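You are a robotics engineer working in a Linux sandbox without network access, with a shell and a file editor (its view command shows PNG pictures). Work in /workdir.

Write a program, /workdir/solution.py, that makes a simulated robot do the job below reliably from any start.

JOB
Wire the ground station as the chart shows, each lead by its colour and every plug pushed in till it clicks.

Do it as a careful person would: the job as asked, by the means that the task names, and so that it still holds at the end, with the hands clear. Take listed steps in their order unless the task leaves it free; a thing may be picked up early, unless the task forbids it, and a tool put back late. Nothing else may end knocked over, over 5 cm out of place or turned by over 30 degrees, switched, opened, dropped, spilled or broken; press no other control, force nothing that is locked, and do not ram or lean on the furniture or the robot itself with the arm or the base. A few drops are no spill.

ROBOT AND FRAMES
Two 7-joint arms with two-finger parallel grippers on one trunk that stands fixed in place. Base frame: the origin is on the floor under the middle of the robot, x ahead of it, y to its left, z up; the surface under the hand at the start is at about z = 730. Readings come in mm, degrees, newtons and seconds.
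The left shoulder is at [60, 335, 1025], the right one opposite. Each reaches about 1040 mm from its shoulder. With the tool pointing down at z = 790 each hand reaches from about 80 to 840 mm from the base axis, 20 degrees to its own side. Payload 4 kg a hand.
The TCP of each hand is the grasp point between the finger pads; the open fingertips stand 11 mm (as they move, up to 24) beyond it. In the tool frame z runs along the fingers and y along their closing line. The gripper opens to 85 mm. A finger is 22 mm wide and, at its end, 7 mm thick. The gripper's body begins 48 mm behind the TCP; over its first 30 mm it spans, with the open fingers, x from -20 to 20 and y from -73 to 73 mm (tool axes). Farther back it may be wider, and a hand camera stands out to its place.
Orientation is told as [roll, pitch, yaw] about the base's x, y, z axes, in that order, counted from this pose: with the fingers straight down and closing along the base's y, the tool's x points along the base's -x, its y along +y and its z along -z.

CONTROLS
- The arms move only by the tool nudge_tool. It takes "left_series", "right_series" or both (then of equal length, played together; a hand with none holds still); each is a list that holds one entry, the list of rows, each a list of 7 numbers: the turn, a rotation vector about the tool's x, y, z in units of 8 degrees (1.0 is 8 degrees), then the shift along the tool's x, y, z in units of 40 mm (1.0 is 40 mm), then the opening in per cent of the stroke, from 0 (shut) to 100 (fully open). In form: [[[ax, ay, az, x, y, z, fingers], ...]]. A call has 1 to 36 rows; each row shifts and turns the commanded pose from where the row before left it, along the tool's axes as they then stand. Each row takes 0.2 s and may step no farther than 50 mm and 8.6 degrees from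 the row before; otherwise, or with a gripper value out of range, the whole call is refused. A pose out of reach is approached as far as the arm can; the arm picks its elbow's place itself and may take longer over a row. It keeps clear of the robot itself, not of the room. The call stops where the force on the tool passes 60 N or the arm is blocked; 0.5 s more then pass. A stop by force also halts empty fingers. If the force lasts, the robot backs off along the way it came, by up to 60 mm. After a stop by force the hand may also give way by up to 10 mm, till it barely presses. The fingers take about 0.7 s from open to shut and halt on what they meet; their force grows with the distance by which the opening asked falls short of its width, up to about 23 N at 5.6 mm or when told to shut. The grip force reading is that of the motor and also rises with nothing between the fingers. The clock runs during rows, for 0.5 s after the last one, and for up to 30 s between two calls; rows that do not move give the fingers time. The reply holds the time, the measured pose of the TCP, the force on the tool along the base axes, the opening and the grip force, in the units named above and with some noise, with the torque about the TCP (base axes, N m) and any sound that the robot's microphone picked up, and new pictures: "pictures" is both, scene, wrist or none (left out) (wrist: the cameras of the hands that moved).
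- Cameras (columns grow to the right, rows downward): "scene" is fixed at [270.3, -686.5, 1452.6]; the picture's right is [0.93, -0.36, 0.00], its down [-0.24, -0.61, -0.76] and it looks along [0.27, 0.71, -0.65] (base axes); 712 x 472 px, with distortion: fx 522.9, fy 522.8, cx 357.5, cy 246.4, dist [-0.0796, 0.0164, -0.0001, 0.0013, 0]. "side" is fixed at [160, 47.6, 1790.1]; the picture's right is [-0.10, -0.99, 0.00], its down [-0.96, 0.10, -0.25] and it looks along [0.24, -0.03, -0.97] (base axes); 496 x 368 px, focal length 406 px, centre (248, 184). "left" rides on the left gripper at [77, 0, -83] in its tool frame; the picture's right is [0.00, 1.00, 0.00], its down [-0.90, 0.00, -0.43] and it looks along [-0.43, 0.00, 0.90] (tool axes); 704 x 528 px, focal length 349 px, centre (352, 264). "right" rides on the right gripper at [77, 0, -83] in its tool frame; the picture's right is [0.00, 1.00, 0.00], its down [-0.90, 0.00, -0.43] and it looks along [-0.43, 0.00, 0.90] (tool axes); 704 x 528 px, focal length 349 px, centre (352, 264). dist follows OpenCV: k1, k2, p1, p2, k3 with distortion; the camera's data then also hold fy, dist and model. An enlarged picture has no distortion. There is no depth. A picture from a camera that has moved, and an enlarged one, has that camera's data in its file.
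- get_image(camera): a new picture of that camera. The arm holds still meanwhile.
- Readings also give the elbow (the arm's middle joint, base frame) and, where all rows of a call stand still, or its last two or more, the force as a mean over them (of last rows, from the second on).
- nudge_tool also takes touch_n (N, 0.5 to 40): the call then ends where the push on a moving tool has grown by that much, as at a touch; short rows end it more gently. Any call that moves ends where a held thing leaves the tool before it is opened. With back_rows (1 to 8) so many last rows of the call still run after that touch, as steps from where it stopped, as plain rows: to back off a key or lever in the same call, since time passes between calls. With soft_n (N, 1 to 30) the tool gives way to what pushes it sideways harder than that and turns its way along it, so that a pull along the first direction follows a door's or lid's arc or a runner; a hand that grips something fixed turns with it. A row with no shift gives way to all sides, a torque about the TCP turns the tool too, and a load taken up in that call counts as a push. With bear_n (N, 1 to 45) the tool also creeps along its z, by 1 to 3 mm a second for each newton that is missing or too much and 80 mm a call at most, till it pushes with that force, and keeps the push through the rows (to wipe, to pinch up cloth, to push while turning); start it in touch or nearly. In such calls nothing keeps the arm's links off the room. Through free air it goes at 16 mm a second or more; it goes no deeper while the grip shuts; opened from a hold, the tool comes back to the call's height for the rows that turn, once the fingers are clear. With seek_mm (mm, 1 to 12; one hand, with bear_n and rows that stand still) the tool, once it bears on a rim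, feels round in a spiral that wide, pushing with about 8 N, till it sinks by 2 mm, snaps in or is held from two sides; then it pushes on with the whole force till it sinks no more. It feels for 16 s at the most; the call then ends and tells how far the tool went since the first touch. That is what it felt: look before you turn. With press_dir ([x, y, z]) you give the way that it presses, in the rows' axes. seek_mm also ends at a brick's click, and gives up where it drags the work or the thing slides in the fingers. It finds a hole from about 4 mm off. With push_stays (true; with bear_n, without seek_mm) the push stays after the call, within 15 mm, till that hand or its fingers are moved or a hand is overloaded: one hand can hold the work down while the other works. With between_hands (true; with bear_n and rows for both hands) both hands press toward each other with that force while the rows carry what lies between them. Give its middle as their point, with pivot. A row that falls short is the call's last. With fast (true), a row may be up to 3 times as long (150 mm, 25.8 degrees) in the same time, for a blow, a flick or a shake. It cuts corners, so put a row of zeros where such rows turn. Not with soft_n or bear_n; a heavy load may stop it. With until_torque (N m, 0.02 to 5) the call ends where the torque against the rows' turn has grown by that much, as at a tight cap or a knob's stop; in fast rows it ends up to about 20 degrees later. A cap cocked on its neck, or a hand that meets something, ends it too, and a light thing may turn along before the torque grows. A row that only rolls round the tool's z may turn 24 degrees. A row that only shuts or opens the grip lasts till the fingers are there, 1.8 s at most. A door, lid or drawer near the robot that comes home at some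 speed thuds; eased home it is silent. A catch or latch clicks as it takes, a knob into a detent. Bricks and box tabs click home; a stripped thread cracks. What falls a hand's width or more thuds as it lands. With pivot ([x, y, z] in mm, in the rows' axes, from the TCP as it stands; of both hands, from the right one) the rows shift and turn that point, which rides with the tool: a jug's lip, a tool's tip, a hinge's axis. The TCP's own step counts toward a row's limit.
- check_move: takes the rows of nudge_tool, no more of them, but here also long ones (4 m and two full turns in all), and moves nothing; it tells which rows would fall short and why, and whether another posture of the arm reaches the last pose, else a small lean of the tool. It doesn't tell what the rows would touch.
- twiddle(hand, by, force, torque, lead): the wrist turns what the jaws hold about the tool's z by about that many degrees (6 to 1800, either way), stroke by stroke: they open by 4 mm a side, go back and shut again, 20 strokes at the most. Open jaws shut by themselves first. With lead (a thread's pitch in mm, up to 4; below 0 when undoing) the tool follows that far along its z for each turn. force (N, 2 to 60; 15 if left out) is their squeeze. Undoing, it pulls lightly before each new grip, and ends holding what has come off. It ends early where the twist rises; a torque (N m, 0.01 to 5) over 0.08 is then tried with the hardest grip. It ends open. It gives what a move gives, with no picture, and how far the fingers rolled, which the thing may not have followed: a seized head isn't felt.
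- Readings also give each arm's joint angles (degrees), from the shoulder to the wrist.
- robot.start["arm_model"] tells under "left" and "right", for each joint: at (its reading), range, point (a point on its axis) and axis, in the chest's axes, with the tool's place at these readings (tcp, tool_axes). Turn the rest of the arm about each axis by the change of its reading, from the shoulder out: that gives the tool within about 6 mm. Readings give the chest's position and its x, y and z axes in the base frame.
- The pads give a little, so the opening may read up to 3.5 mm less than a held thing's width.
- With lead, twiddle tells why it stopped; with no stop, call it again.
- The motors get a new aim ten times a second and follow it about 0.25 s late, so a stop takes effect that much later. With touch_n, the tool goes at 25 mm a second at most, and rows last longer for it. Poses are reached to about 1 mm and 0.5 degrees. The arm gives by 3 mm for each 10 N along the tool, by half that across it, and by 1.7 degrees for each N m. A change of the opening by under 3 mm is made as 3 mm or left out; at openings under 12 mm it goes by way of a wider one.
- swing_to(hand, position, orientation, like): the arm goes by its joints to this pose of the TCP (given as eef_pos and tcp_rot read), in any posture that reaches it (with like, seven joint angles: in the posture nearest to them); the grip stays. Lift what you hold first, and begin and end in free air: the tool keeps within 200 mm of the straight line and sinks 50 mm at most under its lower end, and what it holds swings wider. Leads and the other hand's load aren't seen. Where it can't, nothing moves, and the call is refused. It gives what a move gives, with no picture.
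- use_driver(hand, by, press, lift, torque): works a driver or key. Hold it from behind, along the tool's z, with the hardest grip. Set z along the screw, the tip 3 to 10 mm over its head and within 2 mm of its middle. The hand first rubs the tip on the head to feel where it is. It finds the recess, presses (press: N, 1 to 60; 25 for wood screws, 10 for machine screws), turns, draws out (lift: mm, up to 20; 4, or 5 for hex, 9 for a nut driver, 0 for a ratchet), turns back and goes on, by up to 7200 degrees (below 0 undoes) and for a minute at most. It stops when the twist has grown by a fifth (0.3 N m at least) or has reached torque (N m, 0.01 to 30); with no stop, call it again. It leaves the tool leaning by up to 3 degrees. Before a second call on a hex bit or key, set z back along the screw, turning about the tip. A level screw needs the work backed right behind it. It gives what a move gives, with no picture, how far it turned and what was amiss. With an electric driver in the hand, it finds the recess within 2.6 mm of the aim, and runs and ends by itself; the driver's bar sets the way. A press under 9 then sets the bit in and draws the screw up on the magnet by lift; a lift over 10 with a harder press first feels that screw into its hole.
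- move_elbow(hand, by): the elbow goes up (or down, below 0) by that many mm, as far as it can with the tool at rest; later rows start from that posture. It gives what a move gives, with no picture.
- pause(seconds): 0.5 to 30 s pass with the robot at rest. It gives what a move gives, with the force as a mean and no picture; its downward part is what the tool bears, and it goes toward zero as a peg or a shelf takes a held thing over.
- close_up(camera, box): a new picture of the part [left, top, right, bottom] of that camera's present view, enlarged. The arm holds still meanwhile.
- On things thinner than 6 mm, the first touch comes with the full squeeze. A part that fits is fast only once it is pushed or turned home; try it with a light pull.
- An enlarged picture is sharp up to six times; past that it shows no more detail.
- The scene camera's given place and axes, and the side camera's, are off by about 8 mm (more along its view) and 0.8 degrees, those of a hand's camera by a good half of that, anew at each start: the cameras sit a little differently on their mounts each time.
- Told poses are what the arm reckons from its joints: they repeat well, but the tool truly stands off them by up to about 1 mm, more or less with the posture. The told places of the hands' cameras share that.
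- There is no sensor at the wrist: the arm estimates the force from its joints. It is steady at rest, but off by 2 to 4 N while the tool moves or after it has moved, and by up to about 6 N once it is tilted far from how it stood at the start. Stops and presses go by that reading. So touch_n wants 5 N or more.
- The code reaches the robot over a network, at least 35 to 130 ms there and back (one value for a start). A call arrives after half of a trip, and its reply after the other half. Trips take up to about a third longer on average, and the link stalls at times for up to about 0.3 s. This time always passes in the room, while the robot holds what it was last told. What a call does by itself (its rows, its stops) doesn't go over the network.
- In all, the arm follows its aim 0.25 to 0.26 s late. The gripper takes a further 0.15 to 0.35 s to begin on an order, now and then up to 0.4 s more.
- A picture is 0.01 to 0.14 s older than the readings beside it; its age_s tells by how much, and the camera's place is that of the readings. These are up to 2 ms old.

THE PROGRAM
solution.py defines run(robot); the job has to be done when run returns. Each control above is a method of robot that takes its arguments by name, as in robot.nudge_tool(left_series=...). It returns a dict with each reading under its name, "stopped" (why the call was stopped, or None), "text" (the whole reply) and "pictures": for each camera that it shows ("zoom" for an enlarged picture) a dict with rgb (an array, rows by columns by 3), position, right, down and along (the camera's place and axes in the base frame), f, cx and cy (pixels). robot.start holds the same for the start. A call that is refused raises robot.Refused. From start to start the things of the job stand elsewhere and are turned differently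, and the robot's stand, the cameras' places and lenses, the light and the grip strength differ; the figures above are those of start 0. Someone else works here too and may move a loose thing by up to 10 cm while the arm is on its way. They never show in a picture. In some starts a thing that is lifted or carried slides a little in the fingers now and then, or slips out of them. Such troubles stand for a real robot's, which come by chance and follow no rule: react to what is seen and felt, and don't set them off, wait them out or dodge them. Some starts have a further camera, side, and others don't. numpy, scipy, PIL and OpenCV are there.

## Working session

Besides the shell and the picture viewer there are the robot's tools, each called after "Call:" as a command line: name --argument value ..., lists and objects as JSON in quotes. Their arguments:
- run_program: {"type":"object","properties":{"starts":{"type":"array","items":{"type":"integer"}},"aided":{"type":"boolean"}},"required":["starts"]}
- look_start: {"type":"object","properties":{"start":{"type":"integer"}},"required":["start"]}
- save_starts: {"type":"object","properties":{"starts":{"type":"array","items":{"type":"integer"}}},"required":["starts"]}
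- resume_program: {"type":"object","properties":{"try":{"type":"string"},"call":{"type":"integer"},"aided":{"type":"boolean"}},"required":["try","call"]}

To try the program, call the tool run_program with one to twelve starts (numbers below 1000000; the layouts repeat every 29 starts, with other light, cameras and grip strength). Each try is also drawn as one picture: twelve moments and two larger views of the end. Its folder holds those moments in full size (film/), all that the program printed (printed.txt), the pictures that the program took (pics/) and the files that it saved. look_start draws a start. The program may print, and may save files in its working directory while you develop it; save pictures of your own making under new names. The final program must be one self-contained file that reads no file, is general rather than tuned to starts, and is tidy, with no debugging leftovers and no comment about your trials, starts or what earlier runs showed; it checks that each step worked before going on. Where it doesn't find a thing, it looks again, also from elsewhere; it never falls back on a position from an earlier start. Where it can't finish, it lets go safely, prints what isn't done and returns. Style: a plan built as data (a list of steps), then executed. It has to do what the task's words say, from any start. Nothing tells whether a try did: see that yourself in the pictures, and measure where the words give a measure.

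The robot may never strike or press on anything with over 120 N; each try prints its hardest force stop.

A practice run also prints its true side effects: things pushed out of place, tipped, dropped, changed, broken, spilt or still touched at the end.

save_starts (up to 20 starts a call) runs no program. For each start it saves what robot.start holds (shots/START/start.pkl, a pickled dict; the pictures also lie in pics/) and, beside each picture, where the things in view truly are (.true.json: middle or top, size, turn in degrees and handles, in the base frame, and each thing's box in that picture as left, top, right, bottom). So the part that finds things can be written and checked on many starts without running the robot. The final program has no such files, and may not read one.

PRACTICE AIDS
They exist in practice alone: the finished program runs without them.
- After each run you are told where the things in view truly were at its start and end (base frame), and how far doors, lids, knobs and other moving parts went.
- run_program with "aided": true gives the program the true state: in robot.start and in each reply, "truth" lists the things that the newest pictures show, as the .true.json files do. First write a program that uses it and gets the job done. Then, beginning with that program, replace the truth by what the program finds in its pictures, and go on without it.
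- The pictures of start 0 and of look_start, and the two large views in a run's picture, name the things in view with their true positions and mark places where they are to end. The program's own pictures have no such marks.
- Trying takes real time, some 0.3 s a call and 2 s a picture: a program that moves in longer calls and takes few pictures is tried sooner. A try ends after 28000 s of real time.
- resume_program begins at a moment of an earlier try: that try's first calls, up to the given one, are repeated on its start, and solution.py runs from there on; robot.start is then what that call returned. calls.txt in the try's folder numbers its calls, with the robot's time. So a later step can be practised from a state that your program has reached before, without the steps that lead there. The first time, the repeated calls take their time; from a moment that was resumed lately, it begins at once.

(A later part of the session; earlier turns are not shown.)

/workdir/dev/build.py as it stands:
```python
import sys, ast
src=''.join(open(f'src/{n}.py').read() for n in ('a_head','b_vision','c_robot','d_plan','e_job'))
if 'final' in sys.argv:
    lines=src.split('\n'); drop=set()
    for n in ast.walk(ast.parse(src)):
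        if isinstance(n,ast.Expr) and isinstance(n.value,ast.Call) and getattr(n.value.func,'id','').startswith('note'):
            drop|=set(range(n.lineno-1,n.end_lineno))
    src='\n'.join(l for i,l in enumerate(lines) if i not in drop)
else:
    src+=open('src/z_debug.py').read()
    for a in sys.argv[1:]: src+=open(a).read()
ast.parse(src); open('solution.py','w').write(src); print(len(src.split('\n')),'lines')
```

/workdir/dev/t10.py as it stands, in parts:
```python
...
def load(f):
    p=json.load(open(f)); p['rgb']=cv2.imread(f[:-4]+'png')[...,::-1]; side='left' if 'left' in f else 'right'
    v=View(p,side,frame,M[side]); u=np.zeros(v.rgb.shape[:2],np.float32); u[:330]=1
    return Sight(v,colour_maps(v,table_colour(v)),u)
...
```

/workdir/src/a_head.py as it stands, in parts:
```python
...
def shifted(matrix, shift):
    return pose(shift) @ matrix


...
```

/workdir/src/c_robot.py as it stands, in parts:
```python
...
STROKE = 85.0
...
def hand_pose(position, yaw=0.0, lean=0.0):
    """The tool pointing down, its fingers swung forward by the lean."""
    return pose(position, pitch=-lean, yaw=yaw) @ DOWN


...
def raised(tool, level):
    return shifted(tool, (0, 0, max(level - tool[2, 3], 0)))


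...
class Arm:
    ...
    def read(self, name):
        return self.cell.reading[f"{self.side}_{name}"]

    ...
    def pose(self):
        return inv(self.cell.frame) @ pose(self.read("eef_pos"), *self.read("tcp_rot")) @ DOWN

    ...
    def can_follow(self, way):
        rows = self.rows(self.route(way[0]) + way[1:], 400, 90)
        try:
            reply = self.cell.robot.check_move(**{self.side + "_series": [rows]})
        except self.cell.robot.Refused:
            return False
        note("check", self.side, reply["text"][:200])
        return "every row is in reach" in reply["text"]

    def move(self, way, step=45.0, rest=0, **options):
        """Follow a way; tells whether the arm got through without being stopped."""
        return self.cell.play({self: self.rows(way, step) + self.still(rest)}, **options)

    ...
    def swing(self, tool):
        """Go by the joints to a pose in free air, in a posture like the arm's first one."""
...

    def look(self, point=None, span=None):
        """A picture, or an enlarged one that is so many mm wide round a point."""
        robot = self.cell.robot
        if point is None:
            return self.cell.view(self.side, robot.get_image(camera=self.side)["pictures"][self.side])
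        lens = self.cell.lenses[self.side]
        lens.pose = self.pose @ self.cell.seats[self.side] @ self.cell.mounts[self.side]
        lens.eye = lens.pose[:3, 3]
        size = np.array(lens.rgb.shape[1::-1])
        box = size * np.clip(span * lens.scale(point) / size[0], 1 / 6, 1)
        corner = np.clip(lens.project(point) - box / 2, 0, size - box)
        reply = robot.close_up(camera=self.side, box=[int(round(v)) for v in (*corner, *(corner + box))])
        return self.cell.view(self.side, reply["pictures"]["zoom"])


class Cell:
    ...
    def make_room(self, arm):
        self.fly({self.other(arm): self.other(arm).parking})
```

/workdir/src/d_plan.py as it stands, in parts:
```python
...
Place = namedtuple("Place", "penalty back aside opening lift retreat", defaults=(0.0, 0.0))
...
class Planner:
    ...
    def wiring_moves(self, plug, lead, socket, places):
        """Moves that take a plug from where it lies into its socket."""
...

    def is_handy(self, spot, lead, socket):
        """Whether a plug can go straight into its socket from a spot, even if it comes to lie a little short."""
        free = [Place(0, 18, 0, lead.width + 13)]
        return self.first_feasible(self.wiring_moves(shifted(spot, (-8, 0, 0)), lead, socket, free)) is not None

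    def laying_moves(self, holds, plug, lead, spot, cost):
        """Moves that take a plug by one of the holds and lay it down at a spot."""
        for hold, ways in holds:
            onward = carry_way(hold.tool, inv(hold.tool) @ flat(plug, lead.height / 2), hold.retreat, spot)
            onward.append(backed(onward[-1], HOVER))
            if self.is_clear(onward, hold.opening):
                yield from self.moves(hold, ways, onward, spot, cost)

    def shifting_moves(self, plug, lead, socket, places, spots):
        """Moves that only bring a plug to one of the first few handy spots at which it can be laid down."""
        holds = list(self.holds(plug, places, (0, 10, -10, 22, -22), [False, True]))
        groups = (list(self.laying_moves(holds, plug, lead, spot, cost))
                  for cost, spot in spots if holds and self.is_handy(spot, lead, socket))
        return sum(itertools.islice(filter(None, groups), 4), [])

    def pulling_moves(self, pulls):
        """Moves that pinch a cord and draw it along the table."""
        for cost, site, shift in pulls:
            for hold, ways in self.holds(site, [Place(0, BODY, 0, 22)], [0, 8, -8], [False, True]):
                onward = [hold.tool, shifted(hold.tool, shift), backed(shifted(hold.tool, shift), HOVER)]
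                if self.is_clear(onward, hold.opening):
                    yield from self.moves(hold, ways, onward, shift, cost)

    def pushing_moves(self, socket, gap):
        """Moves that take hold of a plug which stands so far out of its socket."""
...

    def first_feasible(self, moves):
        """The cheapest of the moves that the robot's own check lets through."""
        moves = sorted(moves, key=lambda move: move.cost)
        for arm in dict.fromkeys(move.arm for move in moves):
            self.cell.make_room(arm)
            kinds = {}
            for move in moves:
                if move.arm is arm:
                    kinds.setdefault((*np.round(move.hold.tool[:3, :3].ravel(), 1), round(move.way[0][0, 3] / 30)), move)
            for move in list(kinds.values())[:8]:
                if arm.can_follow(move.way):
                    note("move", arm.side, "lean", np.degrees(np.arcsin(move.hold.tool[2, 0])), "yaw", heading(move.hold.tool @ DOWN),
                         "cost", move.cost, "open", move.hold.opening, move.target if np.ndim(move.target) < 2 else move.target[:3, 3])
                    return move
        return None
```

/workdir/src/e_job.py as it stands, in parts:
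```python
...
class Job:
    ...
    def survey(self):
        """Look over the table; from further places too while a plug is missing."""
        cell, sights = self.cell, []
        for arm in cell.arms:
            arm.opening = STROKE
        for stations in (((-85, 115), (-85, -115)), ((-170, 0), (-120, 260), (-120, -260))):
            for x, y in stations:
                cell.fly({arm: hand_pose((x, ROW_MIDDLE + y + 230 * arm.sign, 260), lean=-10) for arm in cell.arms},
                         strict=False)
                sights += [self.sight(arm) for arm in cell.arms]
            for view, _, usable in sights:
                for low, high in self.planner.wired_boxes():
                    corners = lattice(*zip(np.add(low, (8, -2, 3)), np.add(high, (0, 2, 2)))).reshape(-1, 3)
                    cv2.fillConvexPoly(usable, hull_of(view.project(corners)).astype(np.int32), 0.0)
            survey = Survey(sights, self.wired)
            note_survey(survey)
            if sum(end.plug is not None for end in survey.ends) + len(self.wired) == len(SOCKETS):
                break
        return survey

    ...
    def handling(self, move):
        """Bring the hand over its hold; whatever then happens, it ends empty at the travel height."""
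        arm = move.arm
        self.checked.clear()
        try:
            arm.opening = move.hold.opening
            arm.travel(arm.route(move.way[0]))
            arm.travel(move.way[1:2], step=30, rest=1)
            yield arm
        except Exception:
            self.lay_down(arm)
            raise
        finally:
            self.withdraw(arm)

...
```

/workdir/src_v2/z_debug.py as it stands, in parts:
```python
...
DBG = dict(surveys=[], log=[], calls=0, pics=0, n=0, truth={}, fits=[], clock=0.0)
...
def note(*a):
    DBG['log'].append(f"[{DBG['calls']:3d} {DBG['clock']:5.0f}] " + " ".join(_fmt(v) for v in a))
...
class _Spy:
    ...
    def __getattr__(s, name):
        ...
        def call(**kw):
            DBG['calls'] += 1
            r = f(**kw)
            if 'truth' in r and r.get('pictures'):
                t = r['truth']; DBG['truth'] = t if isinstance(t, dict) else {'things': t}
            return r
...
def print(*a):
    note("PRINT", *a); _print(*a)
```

Call:
run_program --starts '[3,1,14,0,28,13]' --aided true

```text
start 3: the program ran to its end; ended at 4470 s after 18548 calls; force stops 1, the hardest at 60 N; side effects: none; picture: runs/017_start3/film.png
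truly, at the start (base frame, mm): yellow lead middle [343.0, 146.0, 733.0]; yellow plug middle [435.0, 139.0, 736.0], turned -125.0 degrees; yellow plug middle [380.0, 61.0, 736.0], turned -125.0 degrees; red lead middle [320.0, -106.0, 733.0]; red plug middle [365.0, -28.0, 736.0], turned -62.0 degrees; red plug middle [410.0, -111.0, 736.0], turned -62.0 degrees; blue lead middle [241.0, -247.0, 734.0]; blue plug middle [309.0, -182.0, 737.0], turned -79.0 degrees; blue plug middle [327.0, -284.0, 736.0], turned -80.0 degrees; white lead middle [271.0, -55.0, 733.0]; white plug middle [414.0, 258.0, 736.0], turned -93.0 degrees; white plug middle [386.0, -371.0, 736.0], turned -92.0 degrees
truly, at the end (base frame, mm): yellow lead middle [385.0, 135.0, 763.0]; yellow plug middle [463.0, 190.0, 770.0], turned -90.0 degrees; yellow plug middle [463.0, 80.0, 770.0], turned -90.0 degrees; red lead middle [386.0, -37.0, 764.0]; red plug middle [461.0, 20.0, 770.0], turned -90.0 degrees; red plug middle [461.0, -95.0, 770.0], turned -90.0 degrees; blue lead middle [345.0, -188.0, 745.0]; blue plug middle [461.0, -155.0, 770.0], turned -90.0 degrees; blue plug middle [341.0, -297.0, 739.0], turned -147.0 degrees; white lead middle [323.0, -72.0, 736.0]; white plug middle [460.0, 250.0, 770.0], turned -90.0 degrees; white plug middle [390.0, -404.0, 736.0], turned -94.0 degrees
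wire_next_plug: no way to reach the red plug was found
Not done, no plug is home at: monitor 12 V, monitor VIDEO

start 1: the program ran to its end; ended at 677 s after 382 calls; force stops 0; side effects: none; picture: runs/017_start1/film.png
truly, at the start (base frame, mm): yellow lead middle [374.0, 80.0, 733.0]; yellow plug middle [426.0, 156.0, 736.0], turned -65.0 degrees; yellow plug middle [466.0, 70.0, 736.0], turned -65.0 degrees; red lead middle [374.0, -67.0, 733.0]; red plug middle [437.0, -2.0, 736.0], turned -75.0 degrees; red plug middle [461.0, -94.0, 736.0], turned -75.0 degrees; blue lead middle [282.0, -197.0, 733.0]; blue plug middle [334.0, -122.0, 736.0], turned -69.0 degrees; blue plug middle [372.0, -203.0, 736.0], turned -59.0 degrees; white lead middle [265.0, -72.0, 708.0]; white plug middle [377.0, 259.0, 736.0], turned -74.0 degrees; white plug middle [400.0, -369.0, 736.0], turned -85.0 degrees
truly, at the end (base frame, mm): yellow lead middle [435.0, 135.0, 763.0]; yellow plug middle [513.0, 190.0, 770.0], turned -90.0 degrees; yellow plug middle [513.0, 80.0, 770.0], turned -90.0 degrees; red lead middle [436.0, -38.0, 761.0]; red plug middle [511.0, 20.0, 770.0], turned -89.0 degrees; red plug middle [511.0, -95.0, 770.0], turned -90.0 degrees; blue lead middle [438.0, -223.0, 754.0]; blue plug middle [511.0, -155.0, 770.0], turned -90.0 degrees; blue plug middle [511.0, -290.0, 770.0], turned -89.0 degrees; white lead middle [401.0, -52.0, 742.0]; white plug middle [510.0, 250.0, 770.0], turned -90.0 degrees; white plug middle [510.0, -360.0, 770.0], turned -90.0 degrees
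All leads are wired.

start 14: the program ran to its end; ended at 504 s after 285 calls; force stops 0; side effects: none; picture: runs/017_start14/film.png
truly, at the start (base frame, mm): yellow lead middle [349.0, 156.0, 733.0]; yellow plug middle [442.0, 155.0, 736.0], turned -122.0 degrees; yellow plug middle [392.0, 74.0, 736.0], turned -122.0 degrees; red lead middle [341.0, -52.0, 733.0]; red plug middle [409.0, 8.0, 736.0], turned -80.0 degrees; red plug middle [425.0, -86.0, 736.0], turned -80.0 degrees; blue lead middle [303.0, -193.0, 733.0]; blue plug middle [387.0, -149.0, 736.0], turned -96.0 degrees; blue plug middle [376.0, -253.0, 736.0], turned -96.0 degrees; white lead middle [249.0, -28.0, 649.0]; white plug middle [339.0, 279.0, 740.0], turned -62.0 degrees; white plug middle [358.0, -323.0, 740.0], turned -111.0 degrees; wiring chart middle [793.0, -85.0, 863.0], turned -103.0 degrees
truly, at the end (base frame, mm): yellow lead middle [435.0, 135.0, 762.0]; yellow plug middle [513.0, 190.0, 770.0], turned -90.0 degrees; yellow plug middle [513.0, 80.0, 770.0], turned -90.0 degrees; red lead middle [436.0, -37.0, 763.0]; red plug middle [511.0, 20.0, 770.0], turned -90.0 degrees; red plug middle [511.0, -95.0, 770.0], turned -90.0 degrees; blue lead middle [436.0, -223.0, 762.0]; blue plug middle [511.0, -155.0, 770.0], turned -90.0 degrees; blue plug middle [511.0, -290.0, 770.0], turned -89.0 degrees; white lead middle [357.0, -61.0, 740.0]; white plug middle [510.0, 250.0, 771.0], turned -90.0 degrees; white plug middle [511.0, -360.0, 770.0], turned -90.0 degrees
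All leads are wired.

start 0: the program ran to its end; ended at 446 s after 266 calls; force stops 0; side effects: none; picture: runs/017_start0/film.png
truly, at the start (base frame, mm): yellow lead middle [346.0, 42.0, 733.0]; yellow plug middle [437.0, 58.0, 736.0], turned -111.0 degrees; yellow plug middle [403.0, -30.0, 736.0], turned -111.0 degrees; red lead middle [343.0, -30.0, 734.0]; red plug middle [421.0, 17.0, 736.0], turned -90.0 degrees; red plug middle [419.0, -78.0, 736.0], turned -91.0 degrees; blue lead middle [336.0, -245.0, 733.0]; blue plug middle [392.0, -169.0, 736.0], turned -70.0 degrees; blue plug middle [428.0, -267.0, 736.0], turned -70.0 degrees; white lead middle [323.0, 89.0, 733.0]; white plug middle [457.0, 404.0, 736.0], turned -90.0 degrees; white plug middle [454.0, -226.0, 736.0], turned -92.0 degrees; wiring chart middle [810.0, 24.0, 863.0], turned -88.0 degrees
truly, at the end (base frame, mm): yellow lead middle [435.0, 135.0, 762.0]; yellow plug middle [513.0, 190.0, 770.0], turned -90.0 degrees; yellow plug middle [513.0, 80.0, 770.0], turned -90.0 degrees; red lead middle [436.0, -37.0, 761.0]; red plug middle [511.0, 20.0, 770.0], turned -90.0 degrees; red plug middle [511.0, -95.0, 770.0], turned -90.0 degrees; blue lead middle [436.0, -222.0, 760.0]; blue plug middle [511.0, -155.0, 769.0], turned -90.0 degrees; blue plug middle [511.0, -290.0, 770.0], turned -90.0 degrees; white lead middle [360.0, -44.0, 740.0]; white plug middle [510.0, 250.0, 770.0], turned -90.0 degrees; white plug middle [511.0, -360.0, 770.0], turned -90.0 degrees
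All leads are wired.

start 28: the program ran to its end; ended at 446 s after 260 calls; force stops 0; side effects: none; picture: runs/017_start28/film.png
truly, at the start (base frame, mm): yellow lead middle [320.0, 132.0, 733.0]; yellow plug middle [392.0, 183.0, 736.0], turned -88.0 degrees; yellow plug middle [407.0, 91.0, 736.0], turned -88.0 degrees; red lead middle [279.0, -40.0, 736.0]; red plug middle [329.0, 33.0, 737.0], turned -69.0 degrees; red plug middle [371.0, -53.0, 736.0], turned -68.0 degrees; blue lead middle [325.0, -181.0, 733.0]; blue plug middle [418.0, -166.0, 736.0], turned -115.0 degrees; blue plug middle [374.0, -261.0, 736.0], turned -115.0 degrees; white lead middle [291.0, -5.0, 732.0]; white plug middle [424.0, 309.0, 736.0], turned -86.0 degrees; white plug middle [424.0, -321.0, 736.0], turned -90.0 degrees; wiring chart middle [746.0, 64.0, 863.0], turned -92.0 degrees
truly, at the end (base frame, mm): yellow lead middle [385.0, 135.0, 762.0]; yellow plug middle [463.0, 190.0, 770.0], turned -90.0 degrees; yellow plug middle [463.0, 80.0, 770.0], turned -90.0 degrees; red lead middle [386.0, -37.0, 762.0]; red plug middle [461.0, 20.0, 770.0], turned -90.0 degrees; red plug middle [461.0, -95.0, 770.0], turned -90.0 degrees; blue lead middle [386.0, -223.0, 761.0]; blue plug middle [461.0, -155.0, 770.0], turned -90.0 degrees; blue plug middle [461.0, -290.0, 770.0], turned -89.0 degrees; white lead middle [322.0, -40.0, 740.0]; white plug middle [460.0, 250.0, 771.0], turned -90.0 degrees; white plug middle [460.0, -360.0, 771.0], turned -90.0 degrees
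All leads are wired.

start 13: the program ran to its end; ended at 408 s after 241 calls; force stops 0; side effects: none; picture: runs/017_start13/film.png
truly, at the start (base frame, mm): yellow lead middle [387.0, 121.0, 733.0]; yellow plug middle [479.0, 135.0, 736.0], turned -112.0 degrees; yellow plug middle [443.0, 47.0, 736.0], turned -112.0 degrees; red lead middle [398.0, -58.0, 733.0]; red plug middle [475.0, -10.0, 736.0], turned -90.0 degrees; red plug middle [475.0, -106.0, 736.0], turned -90.0 degrees; blue lead middle [348.0, -194.0, 733.0]; blue plug middle [435.0, -177.0, 736.0], turned -116.0 degrees; blue plug middle [407.0, -267.0, 736.0], turned -108.0 degrees; white lead middle [291.0, -123.0, 730.0]; white plug middle [363.0, 211.0, 736.0], turned -79.0 degrees; white plug middle [481.0, -408.0, 736.0], turned -79.0 degrees
truly, at the end (base frame, mm): yellow lead middle [435.0, 85.0, 762.0]; yellow plug middle [513.0, 140.0, 770.0], turned -90.0 degrees; yellow plug middle [513.0, 30.0, 770.0], turned -90.0 degrees; red lead middle [436.0, -87.0, 762.0]; red plug middle [511.0, -30.0, 770.0], turned -90.0 degrees; red plug middle [511.0, -145.0, 770.0], turned -90.0 degrees; blue lead middle [436.0, -273.0, 760.0]; blue plug middle [511.0, -205.0, 770.0], turned -90.0 degrees; blue plug middle [511.0, -340.0, 769.0], turned -90.0 degrees; white lead middle [357.0, -111.0, 740.0]; white plug middle [510.0, 200.0, 771.0], turned -90.0 degrees; white plug middle [511.0, -410.0, 770.0], turned -90.0 degrees
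All leads are wired.
```

```bash
cd /workdir; grep -v "  text\|seat\|check \|STEP\|gap \|hover\|force on the tool changed\|touch\|press\|snap" runs/017_start3/log.txt | cut -c1-220 | sed -n '30,90p'; grep "check " runs/017_start3/log.txt | sed 's/.*check //; s/row [0-9, ]* (/(/; s/; short by.*//' | sort | uniq -c | sort -rn | head
```

```text
[635   220] places [(0.0, 18.0, 0.0, 26.0, 0.0, 0.0), (1.8, 15.0, 0.0, 26.0, 0.0, 0.0)]
[636   220] move right lean -16.00 yaw 28.35 cost 1.31 open 26 None
[641   231] down [-0.7 -0.3 -0.5] 13.20 40.90
[643   236] held red [ -37.3 -345.2   33.2] [ 0.5  0.5 -0. ] score 0.00 share 0.81 err [-0.6 -0.7  0.5] -1 tilt 89
[643   236]   grip change [ 0.3 -0.7  0.1] [ 0.2  0.2 -0.4] socket [ 0.  -0.   0.1]
[647   242] WIRED battery OUT A True
[657   253] ends [('r', 'r 12 V', -8, {}), ('b', ' OUT B', 19, {'w': 213}), ('b', 'r 12 V', 20, {'w': 108}), ('w', 'SCREEN', 5, {}), ('w', ' VIDEO', 25, {'b': 322})] -> receiver 12 V
[662   271] inspect red [ -97.9 -252.1    6.6] [ 0.1  0.5 34.6] score 0.98 share 1.00 err [-0.2 -0.6  0.9] -0 tilt 90
[662   271] places [(0.0, 18.0, 0.0, 26.0, 0.0, 0.0), (1.8, 15.0, 0.0, 26.0, 0.0, 0.0)]
[672   277] move right lean -25.00 yaw 34.58 cost 0.11 open 26 None
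[677   288] down [ 0.   0.5 -0. ] 12.80 40.80
[679   296] held red [ -37.8 -230.5   28. ] [ 0.2  0.2 -0.2] score 0.00 share 0.84 err [-0.1 -1.   0.3] -0 tilt 89
[679   296]   grip change [ 0.5  0.2 -0.1] [ 0.   0.4 -0.4] socket [ 0. -0.  0.]
[684   303] WIRED receiver 12 V True
[695   320] ends [('b', ' OUT B', 19, {'w': 213}), ('b', 'r 12 V', 20, {'w': 104}), ('w', 'SCREEN', 5, {}), ('w', ' VIDEO', 25, {'b': 322})] -> recorder SCREEN
[697   325] inspect white [-60.4   7.8   7.2] [ 0.   0.5 -2.7] score 0.98 share 0.85 err [-0.2 -0.7  1.6] 0 tilt 90
[697   325] places [(0.0, 18.0, 0.0, 34.0, 0.0, 0.0), (1.8, 15.0, 0.0, 34.0, 0.0, 0.0)]
[698   325] move left lean -16.00 yaw -2.67 cost 2.30 open 34 None
[703   336] down [ 0.6  0.5 -0.1] 20.80 40.40
[705   341] held white [-36.   -0.5  32. ] [ 0.3 -1.1 -0.4] score 0.00 share 0.69 err [ 0.2 -1.   0.4] -0 tilt 89
[705   341]   grip change [ 0.7 -0.3 -0.4] [ 0.1 -1.2 -0. ] socket [ 0.  -0.1  0.5]
[711   350] WIRED recorder SCREEN True
[721   362] ends [('b', ' OUT B', 19, {'w': 213}), ('b', 'r 12 V', 20, {'w': 108}), ('w', ' VIDEO', 17, {'b': 325})] -> monitor VIDEO
[723   368] inspect white [ -89.3 -621.5    6.9] [ 0.   0.6 -2.1] score 1.00 share 0.87 err [-1.1 -1.   1.3] -0 tilt 90
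[723   368] places [(0.0, 18.0, 0.0, 34.0, 0.0, 0.0), (1.8, 15.0, 0.0, 34.0, 0.0, 0.0)]
[1201   373] move right lean 0.00 yaw -1.00 cost 6.53 open 22 [-7.8 44.3  0. ]
[1205   471] pinch at [ 0.5 -0.  -1.2]
[1208   474] pinched 8.80
[1209   476] pulled 8.80 [-7.9 43.6 -0.4]
[1217   486] ends [('b', ' OUT B', 19, {'w': 198}), ('b', 'r 12 V', 20, {'w': 120}), ('w', ' VIDEO', 17, {'b': 324})] -> battery OUT B
[1219   492] inspect blue [-166.3 -431.5    6.4] [ 0.   0.5 10.4] score 0.98 share 1.00 err [-0.7 -1.  -0.2] 0 tilt 88
[1219   492] places [(0.0, 18.0, 0.0, 26.0, 0.0, 0.0), (1.8, 15.0, 0.0, 26.0, 0.0, 0.0)]
[1229   498] move right lean -6.00 yaw 10.38 cost 12.31 open 26 None
[1234   508] down [-0.1  0.5  0.1] 12.80 40.80
[1236   517] held blue [ -36.8 -404.6   36.1] [0.2 0.7 0.1] score 0.00 share 0.78 err [-0.1 -1.1  0.4] 0 tilt 88
[1236   517]   grip change [ 0.  -0.2 -0.5] [ 0.1  0.9 -0.3] socket [ 0. -0.  0.]
[1242   525] WIRED battery OUT B True
[1252   537] ends [('b', 'r 12 V', 12, {'w': 107}), ('w', ' VIDEO', 17, {'b': 316})] -> monitor 12 V
[1254   544] inspect blue [-136.9 -546.3    6.3] [ -0.1   0.5 -55.5] score 0.97 share 1.00 err [-0.3 -0.8  0.7] -1 tilt 90
[1254   544] places [(0.0, 18.0, 0.0, 26.0, 0.0, 0.0), (1.8, 15.0, 0.0, 26.0, 0.0, 0.0)]
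[2017   548] move right lean 0.00 yaw -57.50 cost 11.53 open 22 [34.5 28.9  0. ]
[2021   680] pinch at [ 0.5  0.5 -1.3]
[2024   683] pinched 8.80
[2025   685] pulled 2.80 [34.2 29.5  0.1]
[2033   696] ends [('b', 'r 12 V', 12, {'w': 121}), ('w', ' VIDEO', 17, {'b': 346})] -> monitor 12 V
[2035   703] inspect blue [ -96.2 -513.9    6.3] [  0.6   0.5 -41.1] score 0.96 share 1.00 err [-0.6 -0.4 -0.3] -0 tilt 90
[2035   703] places [(0.0, 18.0, 0.0, 26.0, 0.0, 0.0), (1.8, 15.0, 0.0, 26.0, 0.0, 0.0)]
[2792   708] move right lean 0.00 yaw -40.50 cost 8.54 open 22 [-34.5 -28.9   0. ]
[2796   833] pinch at [ 0.4 -0.1 -1.2]
[2799   837] pinched 8.80
[2800   839] pulled 8.80 [-34.4 -28.8  -0.1]
[2808   850] ends [('b', 'r 12 V', 12, {'w': 112}), ('w', ' VIDEO', 17, {'b': 343})] -> monitor VIDEO
[2810   857] inspect white [ -97.  -576.4    7.4] [ 0.2  0.4 16.8] score 1.00 share 1.00 err [-0.8 -1.1  1.7] -0 tilt 90
[2810   857] places [(3.6, 12.0, 0.0, 34.0, 0.0, 0.0), (5.1, 15.0, 0.0, 34.0, 0.0, 0.0)]
[3281   863] move right lean 0.00 yaw 17.50 cost 6.33 open 22 [  7.8 -44.3   0. ]
[3285   974] pinch at [ 0.3 -0.8 -1.2]
[3288   977] pinched 2.80
[3289   979] pulled 3.20 [  7.  -44.2   0.1]
[3297   990] ends [('b', 'r 12 V', 12, {'w': 99}), ('w', ' VIDEO', 17, {'b': 340})] -> monitor 12 V
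[3299   997] inspect blue [-131.9 -545.9    6.3] [  0.    0.5 -55.1] score 0.98 share 1.00 err [-0.2 -0.5  0.7] -0 tilt 90
[3299   997] places [(0.0, 18.0, 0.0, 26.0, 0.0, 0.0), (1.8, 15.0, 0.0, 26.0, 0.0, 0.0)]
  17505 left left hand would fall short: (row 3: joint 1 at its end (1 is at the shoulder)
    187 right right hand would fall short: (row 3: joint 1 at its end (1 is at the shoulder)
     67 right right hand would fall short: (row 4: joint 1 at its end (1 is at the shoulder)
     35 right every row is in reach
      7 right right hand would fall short: (row 2: joint 1 at its end (1 is at the shoulder)
      4 right right hand would fall short: (row 8: joint 1 at its end (1 is at the shoulder)
      4 left left hand would fall short: (row 4: joint 1 at its end (1 is at the shoulder)
      3 left every row is in reach
      2 right right hand would fall short: (row 4: the arm would meet the robot's body
      1 right right hand would fall short: (row 8: the arm would meet the robot's body
```

```bash
cd /workdir; grep -v "seat\|STEP\|hover\|force on the tool changed\|touch\|press\|snap\|places" runs/017_start3/log.txt | awk '!/check left left/ || c++<3' | cut -c1-260 | sed -n '1,40p'; grep -n "reply" runs/017_start3/log.txt | grep -v "changed by as much\|snap" | cut -c1-300; python3 - <<'E'
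import pickle
st=pickle.load(open('shots/3/start.pkl','rb'))
for s in ('left','right'):
    m=st['arm_model'][s]
    print(s,[(j['at'],j['range']) for j in (m['joints'] if isinstance(m,dict) and 'joints' in m else m)])
E
```

```text
[ 18    25] calib [-0.6  0.1  3.3  0.   0.1 -0.3 -2.5  1.2 -5.2  0.5  0.1 -0.1] {'left': 28, 'right': 25} 53 0.20
[ 18    25] calib [-0.5  0.1  3.2  0.   0.1 -0.3 -2.4  1.4 -5.3  0.5  0.1 -0.1] {'left': 27, 'right': 26} 53 0.20
[ 18    25] frame [474.7 249.5 730.3] -0.00
[ 24    33] ends [('y', ' AV IN', -1, {}), ('y', 'AV OUT', 0, {}), ('r', 'r 12 V', -1, {}), ('r', ' OUT A', 0, {}), ('b', ' OUT B', 19, {'w': 213}), ('b', 'r 12 V', 20, {'w': 107}), ('w', 'SCREEN', 5, {}), ('w', ' VIDEO', 25, {'b': 325})] -> recorder AV IN
[ 26    40] inspect yellow [ -41.5 -110.1    7.1] [  0.1   0.4 -35. ] score 1.00 share 0.68 err [-0.2 -0.7  1.5] -0 tilt 90
[ 27    40] check left every row is in reach
[ 27    40] move left lean -25.00 yaw -35.04 cost 0.19 open 26 None
[ 32    50] down [-0.1  0.6  0.3] 12.80 40.80
[ 34    56] held yellow [-42.2 -61.1  29.7] [ 0.2 -0.9 -0.1] score 0.00 share 0.71 err [-0.6 -0.6  1.1] -0 tilt 90
[ 34    56]   grip change [-0.2 -0.2  0.2] [ 0.1 -0.8 -0.1] socket [0.  0.  0.2]
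[ 40    65] WIRED recorder AV IN True
[ 44    72] gap recorder AV IN -1.25 [463.0, 190.0, 770.0]
[ 50    78] ends [('y', 'AV OUT', -8, {}), ('r', 'r 12 V', -1, {}), ('r', ' OUT A', 0, {}), ('b', ' OUT B', 19, {'w': 212}), ('b', 'r 12 V', 20, {'w': 106}), ('w', 'SCREEN', 5, {}), ('w', ' VIDEO', 25, {'b': 324})] -> receiver AV OUT
[ 52    85] inspect yellow [ -95.3 -187.3    7.1] [ -0.4   0.4 -40.5] score 0.94 share 0.97 err [-0.1 -0.2  1.5] -0 tilt 90
[ 53    85] check left left hand would fall short: row 6, 7, 8, 10 (row 6: joint 1 at its end (1 is at the shoulder); short by 11.0 mm and 9.0 degrees; another posture of the arm reaches the last pose)
[ 54    85] check left every row is in reach
[ 54    85] move left lean -16.00 yaw -40.50 cost 1.31 open 26 None
[ 59    95] down [0.5 0.5 0.4] 13.20 41.00
[ 61   101] held yellow [ -42.5 -170.9   33.6] [ 0.2 -0.4 -0. ] score 0.00 share 0.70 err [ 0.2 -0.4  0.9] -0 tilt 90
[ 61   101]   grip change [-0.1  0.  -0.2] [-0.  -0.4  0. ] socket [0.  0.1 0.1]
[ 67   110] WIRED receiver AV OUT True
[ 71   116] gap receiver AV OUT -1.00 [463.0, 80.0, 770.0]
[ 77   122] ends [('r', 'r 12 V', -1, {}), ('r', ' OUT A', 0, {}), ('b', ' OUT B', 19, {'w': 213}), ('b', 'r 12 V', 20, {'w': 104}), ('w', 'SCREEN', 5, {}), ('w', ' VIDEO', 25, {'b': 323})] -> receiver 12 V
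[ 78   129]   text ['right hand out of reach, approached as far as the arm can: row 10 (row 10: joint 1 at its end (1 is at the shoulder); short by 11.0 mm and 0.0 degrees)']
[ 80   130] inspect red [-110.2 -278.     6.6] [ 1.9  0.4 28.5] score 0.99 share 1.00 err [-0.5 -0.5  1. ] 0 tilt 90
[ 81   130] check right right hand would fall short: row 2, 3, 4, 5, 6, 7, 8, 9, 10 (row 2: joint 1 at its end (1 is at the shoulder); short by 87.0 mm and 0.0 degrees; another posture of the arm reaches the last pose)
[ 82   130] check right right hand would fall short: row 2, 3, 4, 5, 6, 7, 8, 9, 10 (row 2: joint 1 at its end (1 is at the shoulder); short by 99.0 mm and 0.0 degrees; another posture of the arm reaches the last pose)
[ 83   130] check right right hand would fall short: row 2, 3, 4, 5, 6, 7, 8, 9, 10 (row 2: joint 1 at its end (1 is at the shoulder); short by 67.0 mm and 0.0 degrees; another posture of the arm reaches the last pose)
[ 84   130] check right right hand would fall short: row 2, 3, 4, 5, 6, 7, 8, 9, 10 (row 2: joint 1 at its end (1 is at the shoulder); short by 69.0 mm and 0.0 degrees; another posture of the arm reaches the last pose)
[ 85   130] check right right hand would fall short: row 2, 3, 4, 5, 6, 7, 8, 9, 10 (row 2: joint 1 at its end (1 is at the shoulder); short by 67.0 mm and 0.0 degrees; another posture of the arm reaches the last pose)
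[ 86   130] check right right hand would fall short: row 2, 3, 4, 5, 6, 7, 8, 9, 10 (row 2: joint 1 at its end (1 is at the shoulder); short by 104.0 mm and 0.0 degrees; another posture of the arm reaches the last pose)
[ 87   130] check right right hand would fall short: row 2, 3, 4, 5, 6, 7, 8, 9, 10 (row 2: joint 1 at its end (1 is at the shoulder); short by 86.0 mm and 0.0 degrees; another posture of the arm reaches the last pose)
[ 88   130] check right right hand would fall short: row 2, 3, 4, 5, 6, 7, 8, 9, 10 (row 2: joint 1, 4 at its end (1 is at the shoulder); short by 113.0 mm and 0.0 degrees; another posture of the arm reaches the last pose)
[ 90   138] check left left hand would fall short: row 3, 4, 5, 6, 7, 8, 9, 10, 11, 12 (row 3: joint 1 at its end (1 is at the shoulder); short by 143.0 mm and 24.0 degrees; another posture of the arm reaches the last pose)
[ 91   138] check left left hand would fall short: row 3, 4, 5, 6, 7, 8, 9, 10, 11, 12 (row 3: joint 1 at its end (1 is at the shoulder); short by 199.0 mm and 25.0 degrees; another posture of the arm reaches the last pose)
[106   138] check right right hand would fall short: row 3, 4, 5, 6, 7, 8, 9, 10, 11, 12 (row 3: joint 1 at its end (1 is at the shoulder); short by 82.0 mm and 10.0 degrees; another posture of the arm reaches the last pose)
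[107   138] check right right hand would fall short: row 3, 4, 5, 6, 7, 8, 9, 10, 11, 12 (row 3: joint 1 at its end (1 is at the shoulder); short by 108.0 mm and 10.0 degrees; another posture of the arm reaches the last pose
[108   138] check right right hand would fall short: row 3, 4, 5, 6, 7, 8, 9, 10, 11, 12 (row 3: joint 1 at its end (1 is at the shoulder); short by 77.0 mm and 6.0 degrees; another posture of the arm reaches the last pose)
[109   138] check right right hand would fall short: row 3, 4, 5, 6, 7, 8, 9, 10, 11, 12 (row 3: joint 1 at its end (1 is at the shoulder); short by 90.0 mm and 6.0 degrees; another posture of the arm reaches the last pose)
[110   138] check right right hand would fall short: row 3, 4, 5, 6, 7, 8, 9, 10, 11, 12 (row 3: joint 1 at its end (1 is at the shoulder); short by 86.0 mm and 13.0 degrees; another posture of the arm reaches the last pose)
13935:[14231  3456]   reply stopped in row 2 (right hand): the force on the tool passed its limit at 60 N (the readings are from after the thudTraceback (most recent call last):
  File "<stdin>", line 5, in <module>
TypeError: string indices must be integers, not 'str'
```

```bash
cd /workdir; python3 - <<'E'
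import pickle
for k in (3,0):
  st=pickle.load(open(f'shots/{k}/start.pkl','rb'))
  for s in ('left','right'):
    m=st['arm_model'][s]
    print(s,st[s+'_joint angles'],st[s+'_eef_pos'], str(m)[:1100] if s=='left' and k==3 else '')
E
grep -B6 -A6 "passed its limit" runs/017_start3/log.txt | cut -c1-300; for s in 1 14 0 28 13; do echo $s; grep "check " runs/017_start$s/log.txt | grep -v STEP| sed 's/.*check //; s/row [0-9, ]* (/(/; s/; short by.*//' | sort | uniq -c | sort -rn | head -5; done; grep -l "joint 1 at its end" runs/*/log.txt
```

```text
left [13.1, 19.7, -25.0, 69.7, 8.2, 92.3, 143.6] [445.6, 112.5, 1125.7] {'at': [13.08, 19.7, -24.98, 69.7, 8.2, 92.28, 143.57], 'range': [[-175.0, 175.0], [-126.0, 126.0], [-175.0, 175.0], [2.0, 145.0], [-175.0, 175.0], [-117.0, 117.0], [-175.0, 175.0]], 'point': [[60.0, 330.0, -128.4], [61.2, 335.2, 0.0], [131.7, 325.4, 198.1], [197.0, 304.3, 397.0], [360.8, 175.6, 406.3], [445.9, 112.5, 410.5], [445.8, 112.4, 243.1]], 'axis': [[0.0, 0.0, -1.0], [0.2263, 0.9741, 0.0], [0.3284, -0.0763, 0.9415], [0.5924, 0.7929, -0.1424], [0.8039, -0.5934, 0.04], [0.5939, 0.8045, 0.0001], [0.0003, -0.0001, -1.0]], 'slides': [False, False, False, False, False, False, False], 'tcp': [445.9, 112.4, 101.0], 'tool_axes': [[-1.0, 0.0, -0.0003], [0.0, 1.0, -0.0001], [0.0003, -0.0001, -1.0]]}
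right [-37.8, 32.5, -74.3, 89.2, 31.4, 82.3, 141.5] [469.2, -274.1, 1035.2] 
left [-3.5, 29.9, -39.2, 75.4, 18.5, 81.0, 145.3] [517.0, 166.8, 1035.0] 
right [-26.6, 31.8, -68.2, 78.6, 29.3, 88.5, 141.0] [491.0, -232.9, 1071.3] 
[14223  3322] check left left hand would fall short: row 3, 4, 5, 6, 7, 8, 9, 10, 11, 12, 13 (row 3: joint 1 at its end (1 is at the shoulder); short by 163.0 mm and 17.0 degrees; another posture of the arm reaches the last p
[14224  3322] check left left hand would fall short: row 3, 4, 5, 6, 7, 8, 9, 10, 11, 12, 13 (row 3: joint 1 at its end (1 is at the shoulder); short by 130.0 mm and 14.0 degrees; another posture of the arm reaches the last p
[14225  3322] check right every row is in reach
[14225  3322] move right lean 0.00 yaw -56.50 cost 10.77 open 22 [34.5 28.9  0. ]
[14229  3454]   reply stopped in row 6 (right hand): the force on the tool changed by as much as was asked; the commanded pose now l 
[14229  3454] pinch at [-0.8  0.1 -1.2]
[14231  3456]   reply stopped in row 2 (right hand): the force on the tool passed its limit at 60 N (the readings are from after the thud
[14231  3456]   text ['stops so far: 1, the hardest at 60 N']
[14232  3457]   text ['stops so far: 1, the hardest at 60 N']
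[14232  3457] pinched 8.40
[14233  3460]   text ['stops so far: 1, the hardest at 60 N']
[14233  3460] pulled 8.40 [34.5 28.5  0.1]
[14234  3462]   text ['stops so far: 1, the hardest at 60 N']
1
     51 right every row is in reach
      4 left every row is in reach
14
     17 right every row is in reach
      5 left every row is in reach
0
      8 right every row is in reach
      5 left every row is in reach
      2 left left hand would fall short: (row 4: the arm would meet the other arm
28
      6 left every row is in reach
      2 right every row is in reach
13
      4 right every row is in reach
      4 left every row is in reach
runs/009_start26/log.txt
runs/009_start8/log.txt
runs/010_start26/log.txt
runs/011_start26/log.txt
runs/012_start3/log.txt
runs/013_start13/log.txt
runs/013_start3/log.txt
runs/014_start26/log.txt
runs/014_start28/log.txt
runs/014_start3/log.txt
runs/014_start8/log.txt
runs/017_start28/log.txt
runs/017_start3/log.txt
```

```bash
cd /workdir; python3 - <<'E'
def sub(f,a,b,n=1):
    s=open(f).read(); assert s.count(a)>=1,(f,a); s=s.replace(a,b) if n==0 else s.replace(a,b,n); open(f,'w').write(s)
s=open('src/d_plan.py').read()
i=s.index('    def is_handy'); j=s.index('    def laying_moves')
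s=s[:i]+s[j:]
i=s.index('    def shifting_moves'); j=s.index('    def pulling_moves')
s=s[:i]+'''    def shifting_moves(self, plug, lead, socket, places, spots):
        """Moves that only bring a plug to a spot from which it can go straight into its socket, with a little to spare."""
        holds = list(self.holds(plug, places, (0, 10, -10, 22, -22), [False, True]))
        free = [Place(0, 18, 0, lead.width + 13)]

        def candidates():
            for cost, spot in spots if holds else ():
                wiring = list(self.wiring_moves(shifted(spot, (-8, 0, 0)), lead, socket, free))
                laying = wiring and list(self.laying_moves(holds, plug, lead, spot, cost))
                if laying:
                    yield wiring, laying

        handy = (laying for wiring, laying in itertools.islice(candidates(), 14) if self.first_feasible(wiring, 2))
        return sum(itertools.islice(handy, 3), [])

'''+s[j:]
open('src/d_plan.py','w').write(s)
sub('src/d_plan.py','''    def first_feasible(self, moves):
        """The cheapest of the moves that the robot's own check lets through."""''','''    def first_feasible(self, moves, checks=6):
        """The cheapest of the moves that the robot's own check lets through; so many kinds are checked for an arm."""''')
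sub('src/d_plan.py','list(kinds.values())[:8]','list(kinds.values())[:checks]')
sub('src/d_plan.py','''            self.cell.make_room(arm)
''','''            self.cell.make_room(arm)
            arm.unwind()
''')
sub('src/c_robot.py','''    def look(self, point=None, span=None):''','''    def unwind(self):
        """Bring back a shoulder that has tipped over its top, as its first joint would soon come to its end."""
        if self.read("joint angles")[1] < 0:
            rest = inv(self.cell.frame) @ hand_pose((430, 330 * self.sign, 1130))
            self.move([raised(self.pose, rest[2, 3] - 100), rest], rest=1)
            note("unwind", self.side, self.read("joint angles"))
            if self.read("joint angles")[1] < 0 and self.pose[2, 3] > rest[2, 3] - 110:
                self.swing(rest)
                note("swung", self.side, self.read("joint angles"), self.pose[:3, 3] - rest[:3, 3])

    def look(self, point=None, span=None):''')
sub('src/c_robot.py','''        except self.cell.robot.Refused:
            pass
''','''        except self.cell.robot.Refused as refusal:
            print(f"the {self.side} arm could not swing: {refusal}")
''')
sub('src/e_job.py','''        cell, sights = self.cell, []
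        for arm in cell.arms:
            arm.opening = STROKE
''','''        cell, sights = self.cell, []
        for arm in cell.arms:
            arm.opening = STROKE
            arm.unwind()
''')
sub('src/z_debug.py','''            DBG['calls'] += 1
''','''            DBG['calls'] += 1
            if DBG['calls'] > 900: raise SystemExit('too many calls')
''')
sub('src/z_debug.py','''    except Exception:
        note(traceback.format_exc()); raise
''','''    except SystemExit:
        print('DEV LIMIT')
    except Exception:
        note(traceback.format_exc()); raise
''')
E
python3 dev/build.py; grep -h "joint 1 at its end" runs/014_start26/log.txt runs/017_start28/log.txt runs/014_start8/log.txt runs/013_start13/log.txt | cut -c1-200 | head
```

```text
1639 lines
[ 79   129] check right right hand would fall short: row 1, 2, 3, 4, 5, 6, 7, 8, 9, 10 (row 1: joint 1 at its end (1 is at the shoulder); short by 15.0 mm and 5.0 degrees; another posture of the arm r
[ 80   129] check right right hand would fall short: row 1, 2, 3, 4, 5, 6, 7, 8, 9, 10 (row 1: joint 1 at its end (1 is at the shoulder); short by 50.0 mm and 10.0 degrees; another posture of the arm 
[ 81   129] check right right hand would fall short: row 2, 3, 4, 5, 6, 7, 8, 9 (row 2: joint 1 at its end (1 is at the shoulder); short by 137.0 mm and 1.0 degrees; another posture of the arm reaches
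[ 82   129] check right right hand would fall short: row 1, 2, 3, 4, 5, 6, 7, 8, 9, 10 (row 1: joint 1 at its end (1 is at the shoulder); short by 8.0 mm and 1.0 degrees; another posture of the arm re
[ 83   129] check right right hand would fall short: row 1, 2, 3, 4, 5, 6, 7, 8, 9, 10 (row 1: joint 1 at its end (1 is at the shoulder); short by 53.0 mm and 10.0 degrees; another posture of the arm 
[ 84   129] check right right hand would fall short: row 1, 2, 3, 4, 5, 6, 7, 8, 9, 10 (row 1: joint 1 at its end (1 is at the shoulder); short by 25.0 mm and 10.0 degrees; another posture of the arm 
[ 85   129] check right right hand would fall short: row 1, 2, 3, 4, 5, 6, 7, 8, 9, 10 (row 1: joint 1 at its end (1 is at the shoulder); short by 74.0 mm and 15.0 degrees; another posture of the arm 
[ 86   129] check right right hand would fall short: row 1, 2, 3, 4, 5, 6, 7, 8, 9, 10 (row 1: joint 1 at its end (1 is at the shoulder); short by 34.0 mm and 15.0 degrees; another posture of the arm 
[118   198] check right right hand would fall short: row 1, 2, 3, 4, 5, 6 (row 1: joint 1 at its end (1 is at the shoulder); short by 18.0 mm and 13.0 degrees; another posture of the arm reaches the l
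[119   198] check right right hand would fall short: row 1, 2, 3, 4, 5, 6 (row 1: joint 1 at its end (1 is at the shoulder); short by 68.0 mm and 28.0 degrees; another posture of the arm reaches the l
```

```bash
cd /workdir; python3 - <<'E'
def sub(f,a,b,n=1):
    s=open(f).read(); assert s.count(a)>=1,(f,a); s=s.replace(a,b) if n==0 else s.replace(a,b,n); open(f,'w').write(s)
sub('src/c_robot.py','''            rest = inv(self.cell.frame) @ hand_pose((430, 330 * self.sign, 1130))
''','''            self.cell.make_room(self)
            rest = inv(self.cell.frame) @ hand_pose((430, 330 * self.sign, 1130))
''')
E
python3 dev/build.py
```

```text
1640 lines
```

Call:
run_program --starts '[3,32,26,1]' --aided true

```text
start 3: the program ran to its end; ended at 635 s after 384 calls; force stops 0; side effects: none; picture: runs/018_start3/film.png
truly, at the start (base frame, mm): yellow lead middle [343.0, 146.0, 733.0]; yellow plug middle [435.0, 139.0, 736.0], turned -125.0 degrees; yellow plug middle [380.0, 61.0, 736.0], turned -125.0 degrees; red lead middle [320.0, -106.0, 733.0]; red plug middle [365.0, -28.0, 736.0], turned -62.0 degrees; red plug middle [410.0, -111.0, 736.0], turned -62.0 degrees; blue lead middle [241.0, -247.0, 734.0]; blue plug middle [309.0, -182.0, 737.0], turned -79.0 degrees; blue plug middle [327.0, -284.0, 736.0], turned -80.0 degrees; white lead middle [271.0, -55.0, 733.0]; white plug middle [414.0, 258.0, 736.0], turned -93.0 degrees; white plug middle [386.0, -371.0, 736.0], turned -92.0 degrees
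truly, at the end (base frame, mm): yellow lead middle [385.0, 135.0, 763.0]; yellow plug middle [463.0, 190.0, 770.0], turned -90.0 degrees; yellow plug middle [463.0, 80.0, 770.0], turned -90.0 degrees; red lead middle [386.0, -38.0, 763.0]; red plug middle [461.0, 20.0, 770.0], turned -89.0 degrees; red plug middle [461.0, -95.0, 770.0], turned -90.0 degrees; blue lead middle [388.0, -222.0, 754.0]; blue plug middle [461.0, -155.0, 770.0], turned -90.0 degrees; blue plug middle [461.0, -290.0, 770.0], turned -90.0 degrees; white lead middle [355.0, -63.0, 742.0]; white plug middle [460.0, 250.0, 770.0], turned -90.0 degrees; white plug middle [460.0, -360.0, 771.0], turned -89.0 degrees
All leads are wired.

start 32: the program ran to its end; ended at 636 s after 391 calls; force stops 0; side effects: none; picture: runs/018_start32/film.png
truly, at the start (base frame, mm): yellow lead middle [343.0, 146.0, 733.0]; yellow plug middle [435.0, 139.0, 736.0], turned -125.0 degrees; yellow plug middle [380.0, 61.0, 736.0], turned -125.0 degrees; red lead middle [320.0, -106.0, 733.0]; red plug middle [365.0, -28.0, 736.0], turned -62.0 degrees; red plug middle [410.0, -111.0, 736.0], turned -62.0 degrees; blue lead middle [241.0, -247.0, 734.0]; blue plug middle [309.0, -182.0, 737.0], turned -79.0 degrees; blue plug middle [327.0, -284.0, 736.0], turned -80.0 degrees; white lead middle [271.0, -55.0, 733.0]; white plug middle [414.0, 258.0, 736.0], turned -93.0 degrees; white plug middle [386.0, -371.0, 736.0], turned -92.0 degrees; wiring chart middle [780.0, 127.0, 863.0], turned -90.0 degrees
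truly, at the end (base frame, mm): yellow lead middle [385.0, 135.0, 762.0]; yellow plug middle [463.0, 190.0, 770.0], turned -90.0 degrees; yellow plug middle [463.0, 80.0, 770.0], turned -90.0 degrees; red lead middle [386.0, -37.0, 761.0]; red plug middle [461.0, 20.0, 770.0], turned -90.0 degrees; red plug middle [461.0, -95.0, 770.0], turned -90.0 degrees; blue lead middle [388.0, -222.0, 753.0]; blue plug middle [461.0, -155.0, 770.0], turned -90.0 degrees; blue plug middle [461.0, -290.0, 770.0], turned -90.0 degrees; white lead middle [356.0, -62.0, 741.0]; white plug middle [460.0, 250.0, 770.0], turned -90.0 degrees; white plug middle [461.0, -360.0, 770.0], turned -90.0 degrees
All leads are wired.

start 26: the program ran to its end; ended at 455 s after 267 calls; force stops 0; side effects: none; picture: runs/018_start26/film.png
truly, at the start (base frame, mm): yellow lead middle [293.0, 264.0, 733.0]; yellow plug middle [372.0, 311.0, 736.0], turned -90.0 degrees; yellow plug middle [372.0, 216.0, 736.0], turned -90.0 degrees; red lead middle [299.0, 19.0, 733.0]; red plug middle [352.0, 92.0, 736.0], turned -68.0 degrees; red plug middle [388.0, 4.0, 736.0], turned -67.0 degrees; blue lead middle [246.0, -118.0, 733.0]; blue plug middle [330.0, -74.0, 736.0], turned -96.0 degrees; blue plug middle [319.0, -179.0, 736.0], turned -96.0 degrees; white lead middle [301.0, 87.0, 737.0]; white plug middle [371.0, 429.0, 736.0], turned -137.0 degrees; white plug middle [366.0, -223.0, 736.0], turned -111.0 degrees; wiring chart middle [748.0, 86.0, 863.0], turned -105.0 degrees
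truly, at the end (base frame, mm): yellow lead middle [385.0, 235.0, 762.0]; yellow plug middle [463.0, 290.0, 770.0], turned -90.0 degrees; yellow plug middle [463.0, 180.0, 770.0], turned -90.0 degrees; red lead middle [385.0, 63.0, 764.0]; red plug middle [461.0, 120.0, 770.0], turned -90.0 degrees; red plug middle [461.0, 5.0, 771.0], turned -90.0 degrees; blue lead middle [386.0, -122.0, 761.0]; blue plug middle [461.0, -55.0, 770.0], turned -90.0 degrees; blue plug middle [461.0, -190.0, 770.0], turned -90.0 degrees; white lead middle [308.0, 29.0, 745.0]; white plug middle [460.0, 350.0, 771.0], turned 90.0 degrees; white plug middle [460.0, -260.0, 770.0], turned -90.0 degrees
All leads are wired.

start 1: the program ran to its end; ended at 510 s after 290 calls; force stops 0; side effects: none; picture: runs/018_start1/film.png
truly, at the start (base frame, mm): yellow lead middle [374.0, 80.0, 733.0]; yellow plug middle [426.0, 156.0, 736.0], turned -65.0 degrees; yellow plug middle [466.0, 70.0, 736.0], turned -65.0 degrees; red lead middle [374.0, -67.0, 733.0]; red plug middle [437.0, -2.0, 736.0], turned -75.0 degrees; red plug middle [461.0, -94.0, 736.0], turned -75.0 degrees; blue lead middle [282.0, -197.0, 733.0]; blue plug middle [334.0, -122.0, 736.0], turned -69.0 degrees; blue plug middle [372.0, -203.0, 736.0], turned -59.0 degrees; white lead middle [265.0, -72.0, 708.0]; white plug middle [377.0, 259.0, 736.0], turned -74.0 degrees; white plug middle [400.0, -369.0, 736.0], turned -85.0 degrees
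truly, at the end (base frame, mm): yellow lead middle [435.0, 135.0, 763.0]; yellow plug middle [513.0, 190.0, 770.0], turned -90.0 degrees; yellow plug middle [513.0, 80.0, 770.0], turned -90.0 degrees; red lead middle [436.0, -38.0, 761.0]; red plug middle [511.0, 20.0, 770.0], turned -90.0 degrees; red plug middle [511.0, -95.0, 770.0], turned -90.0 degrees; blue lead middle [437.0, -223.0, 754.0]; blue plug middle [511.0, -155.0, 770.0], turned -90.0 degrees; blue plug middle [511.0, -290.0, 770.0], turned -89.0 degrees; white lead middle [401.0, -56.0, 742.0]; white plug middle [510.0, 250.0, 770.0], turned -89.0 degrees; white plug middle [510.0, -360.0, 770.0], turned -90.0 degrees
All leads are wired.
```

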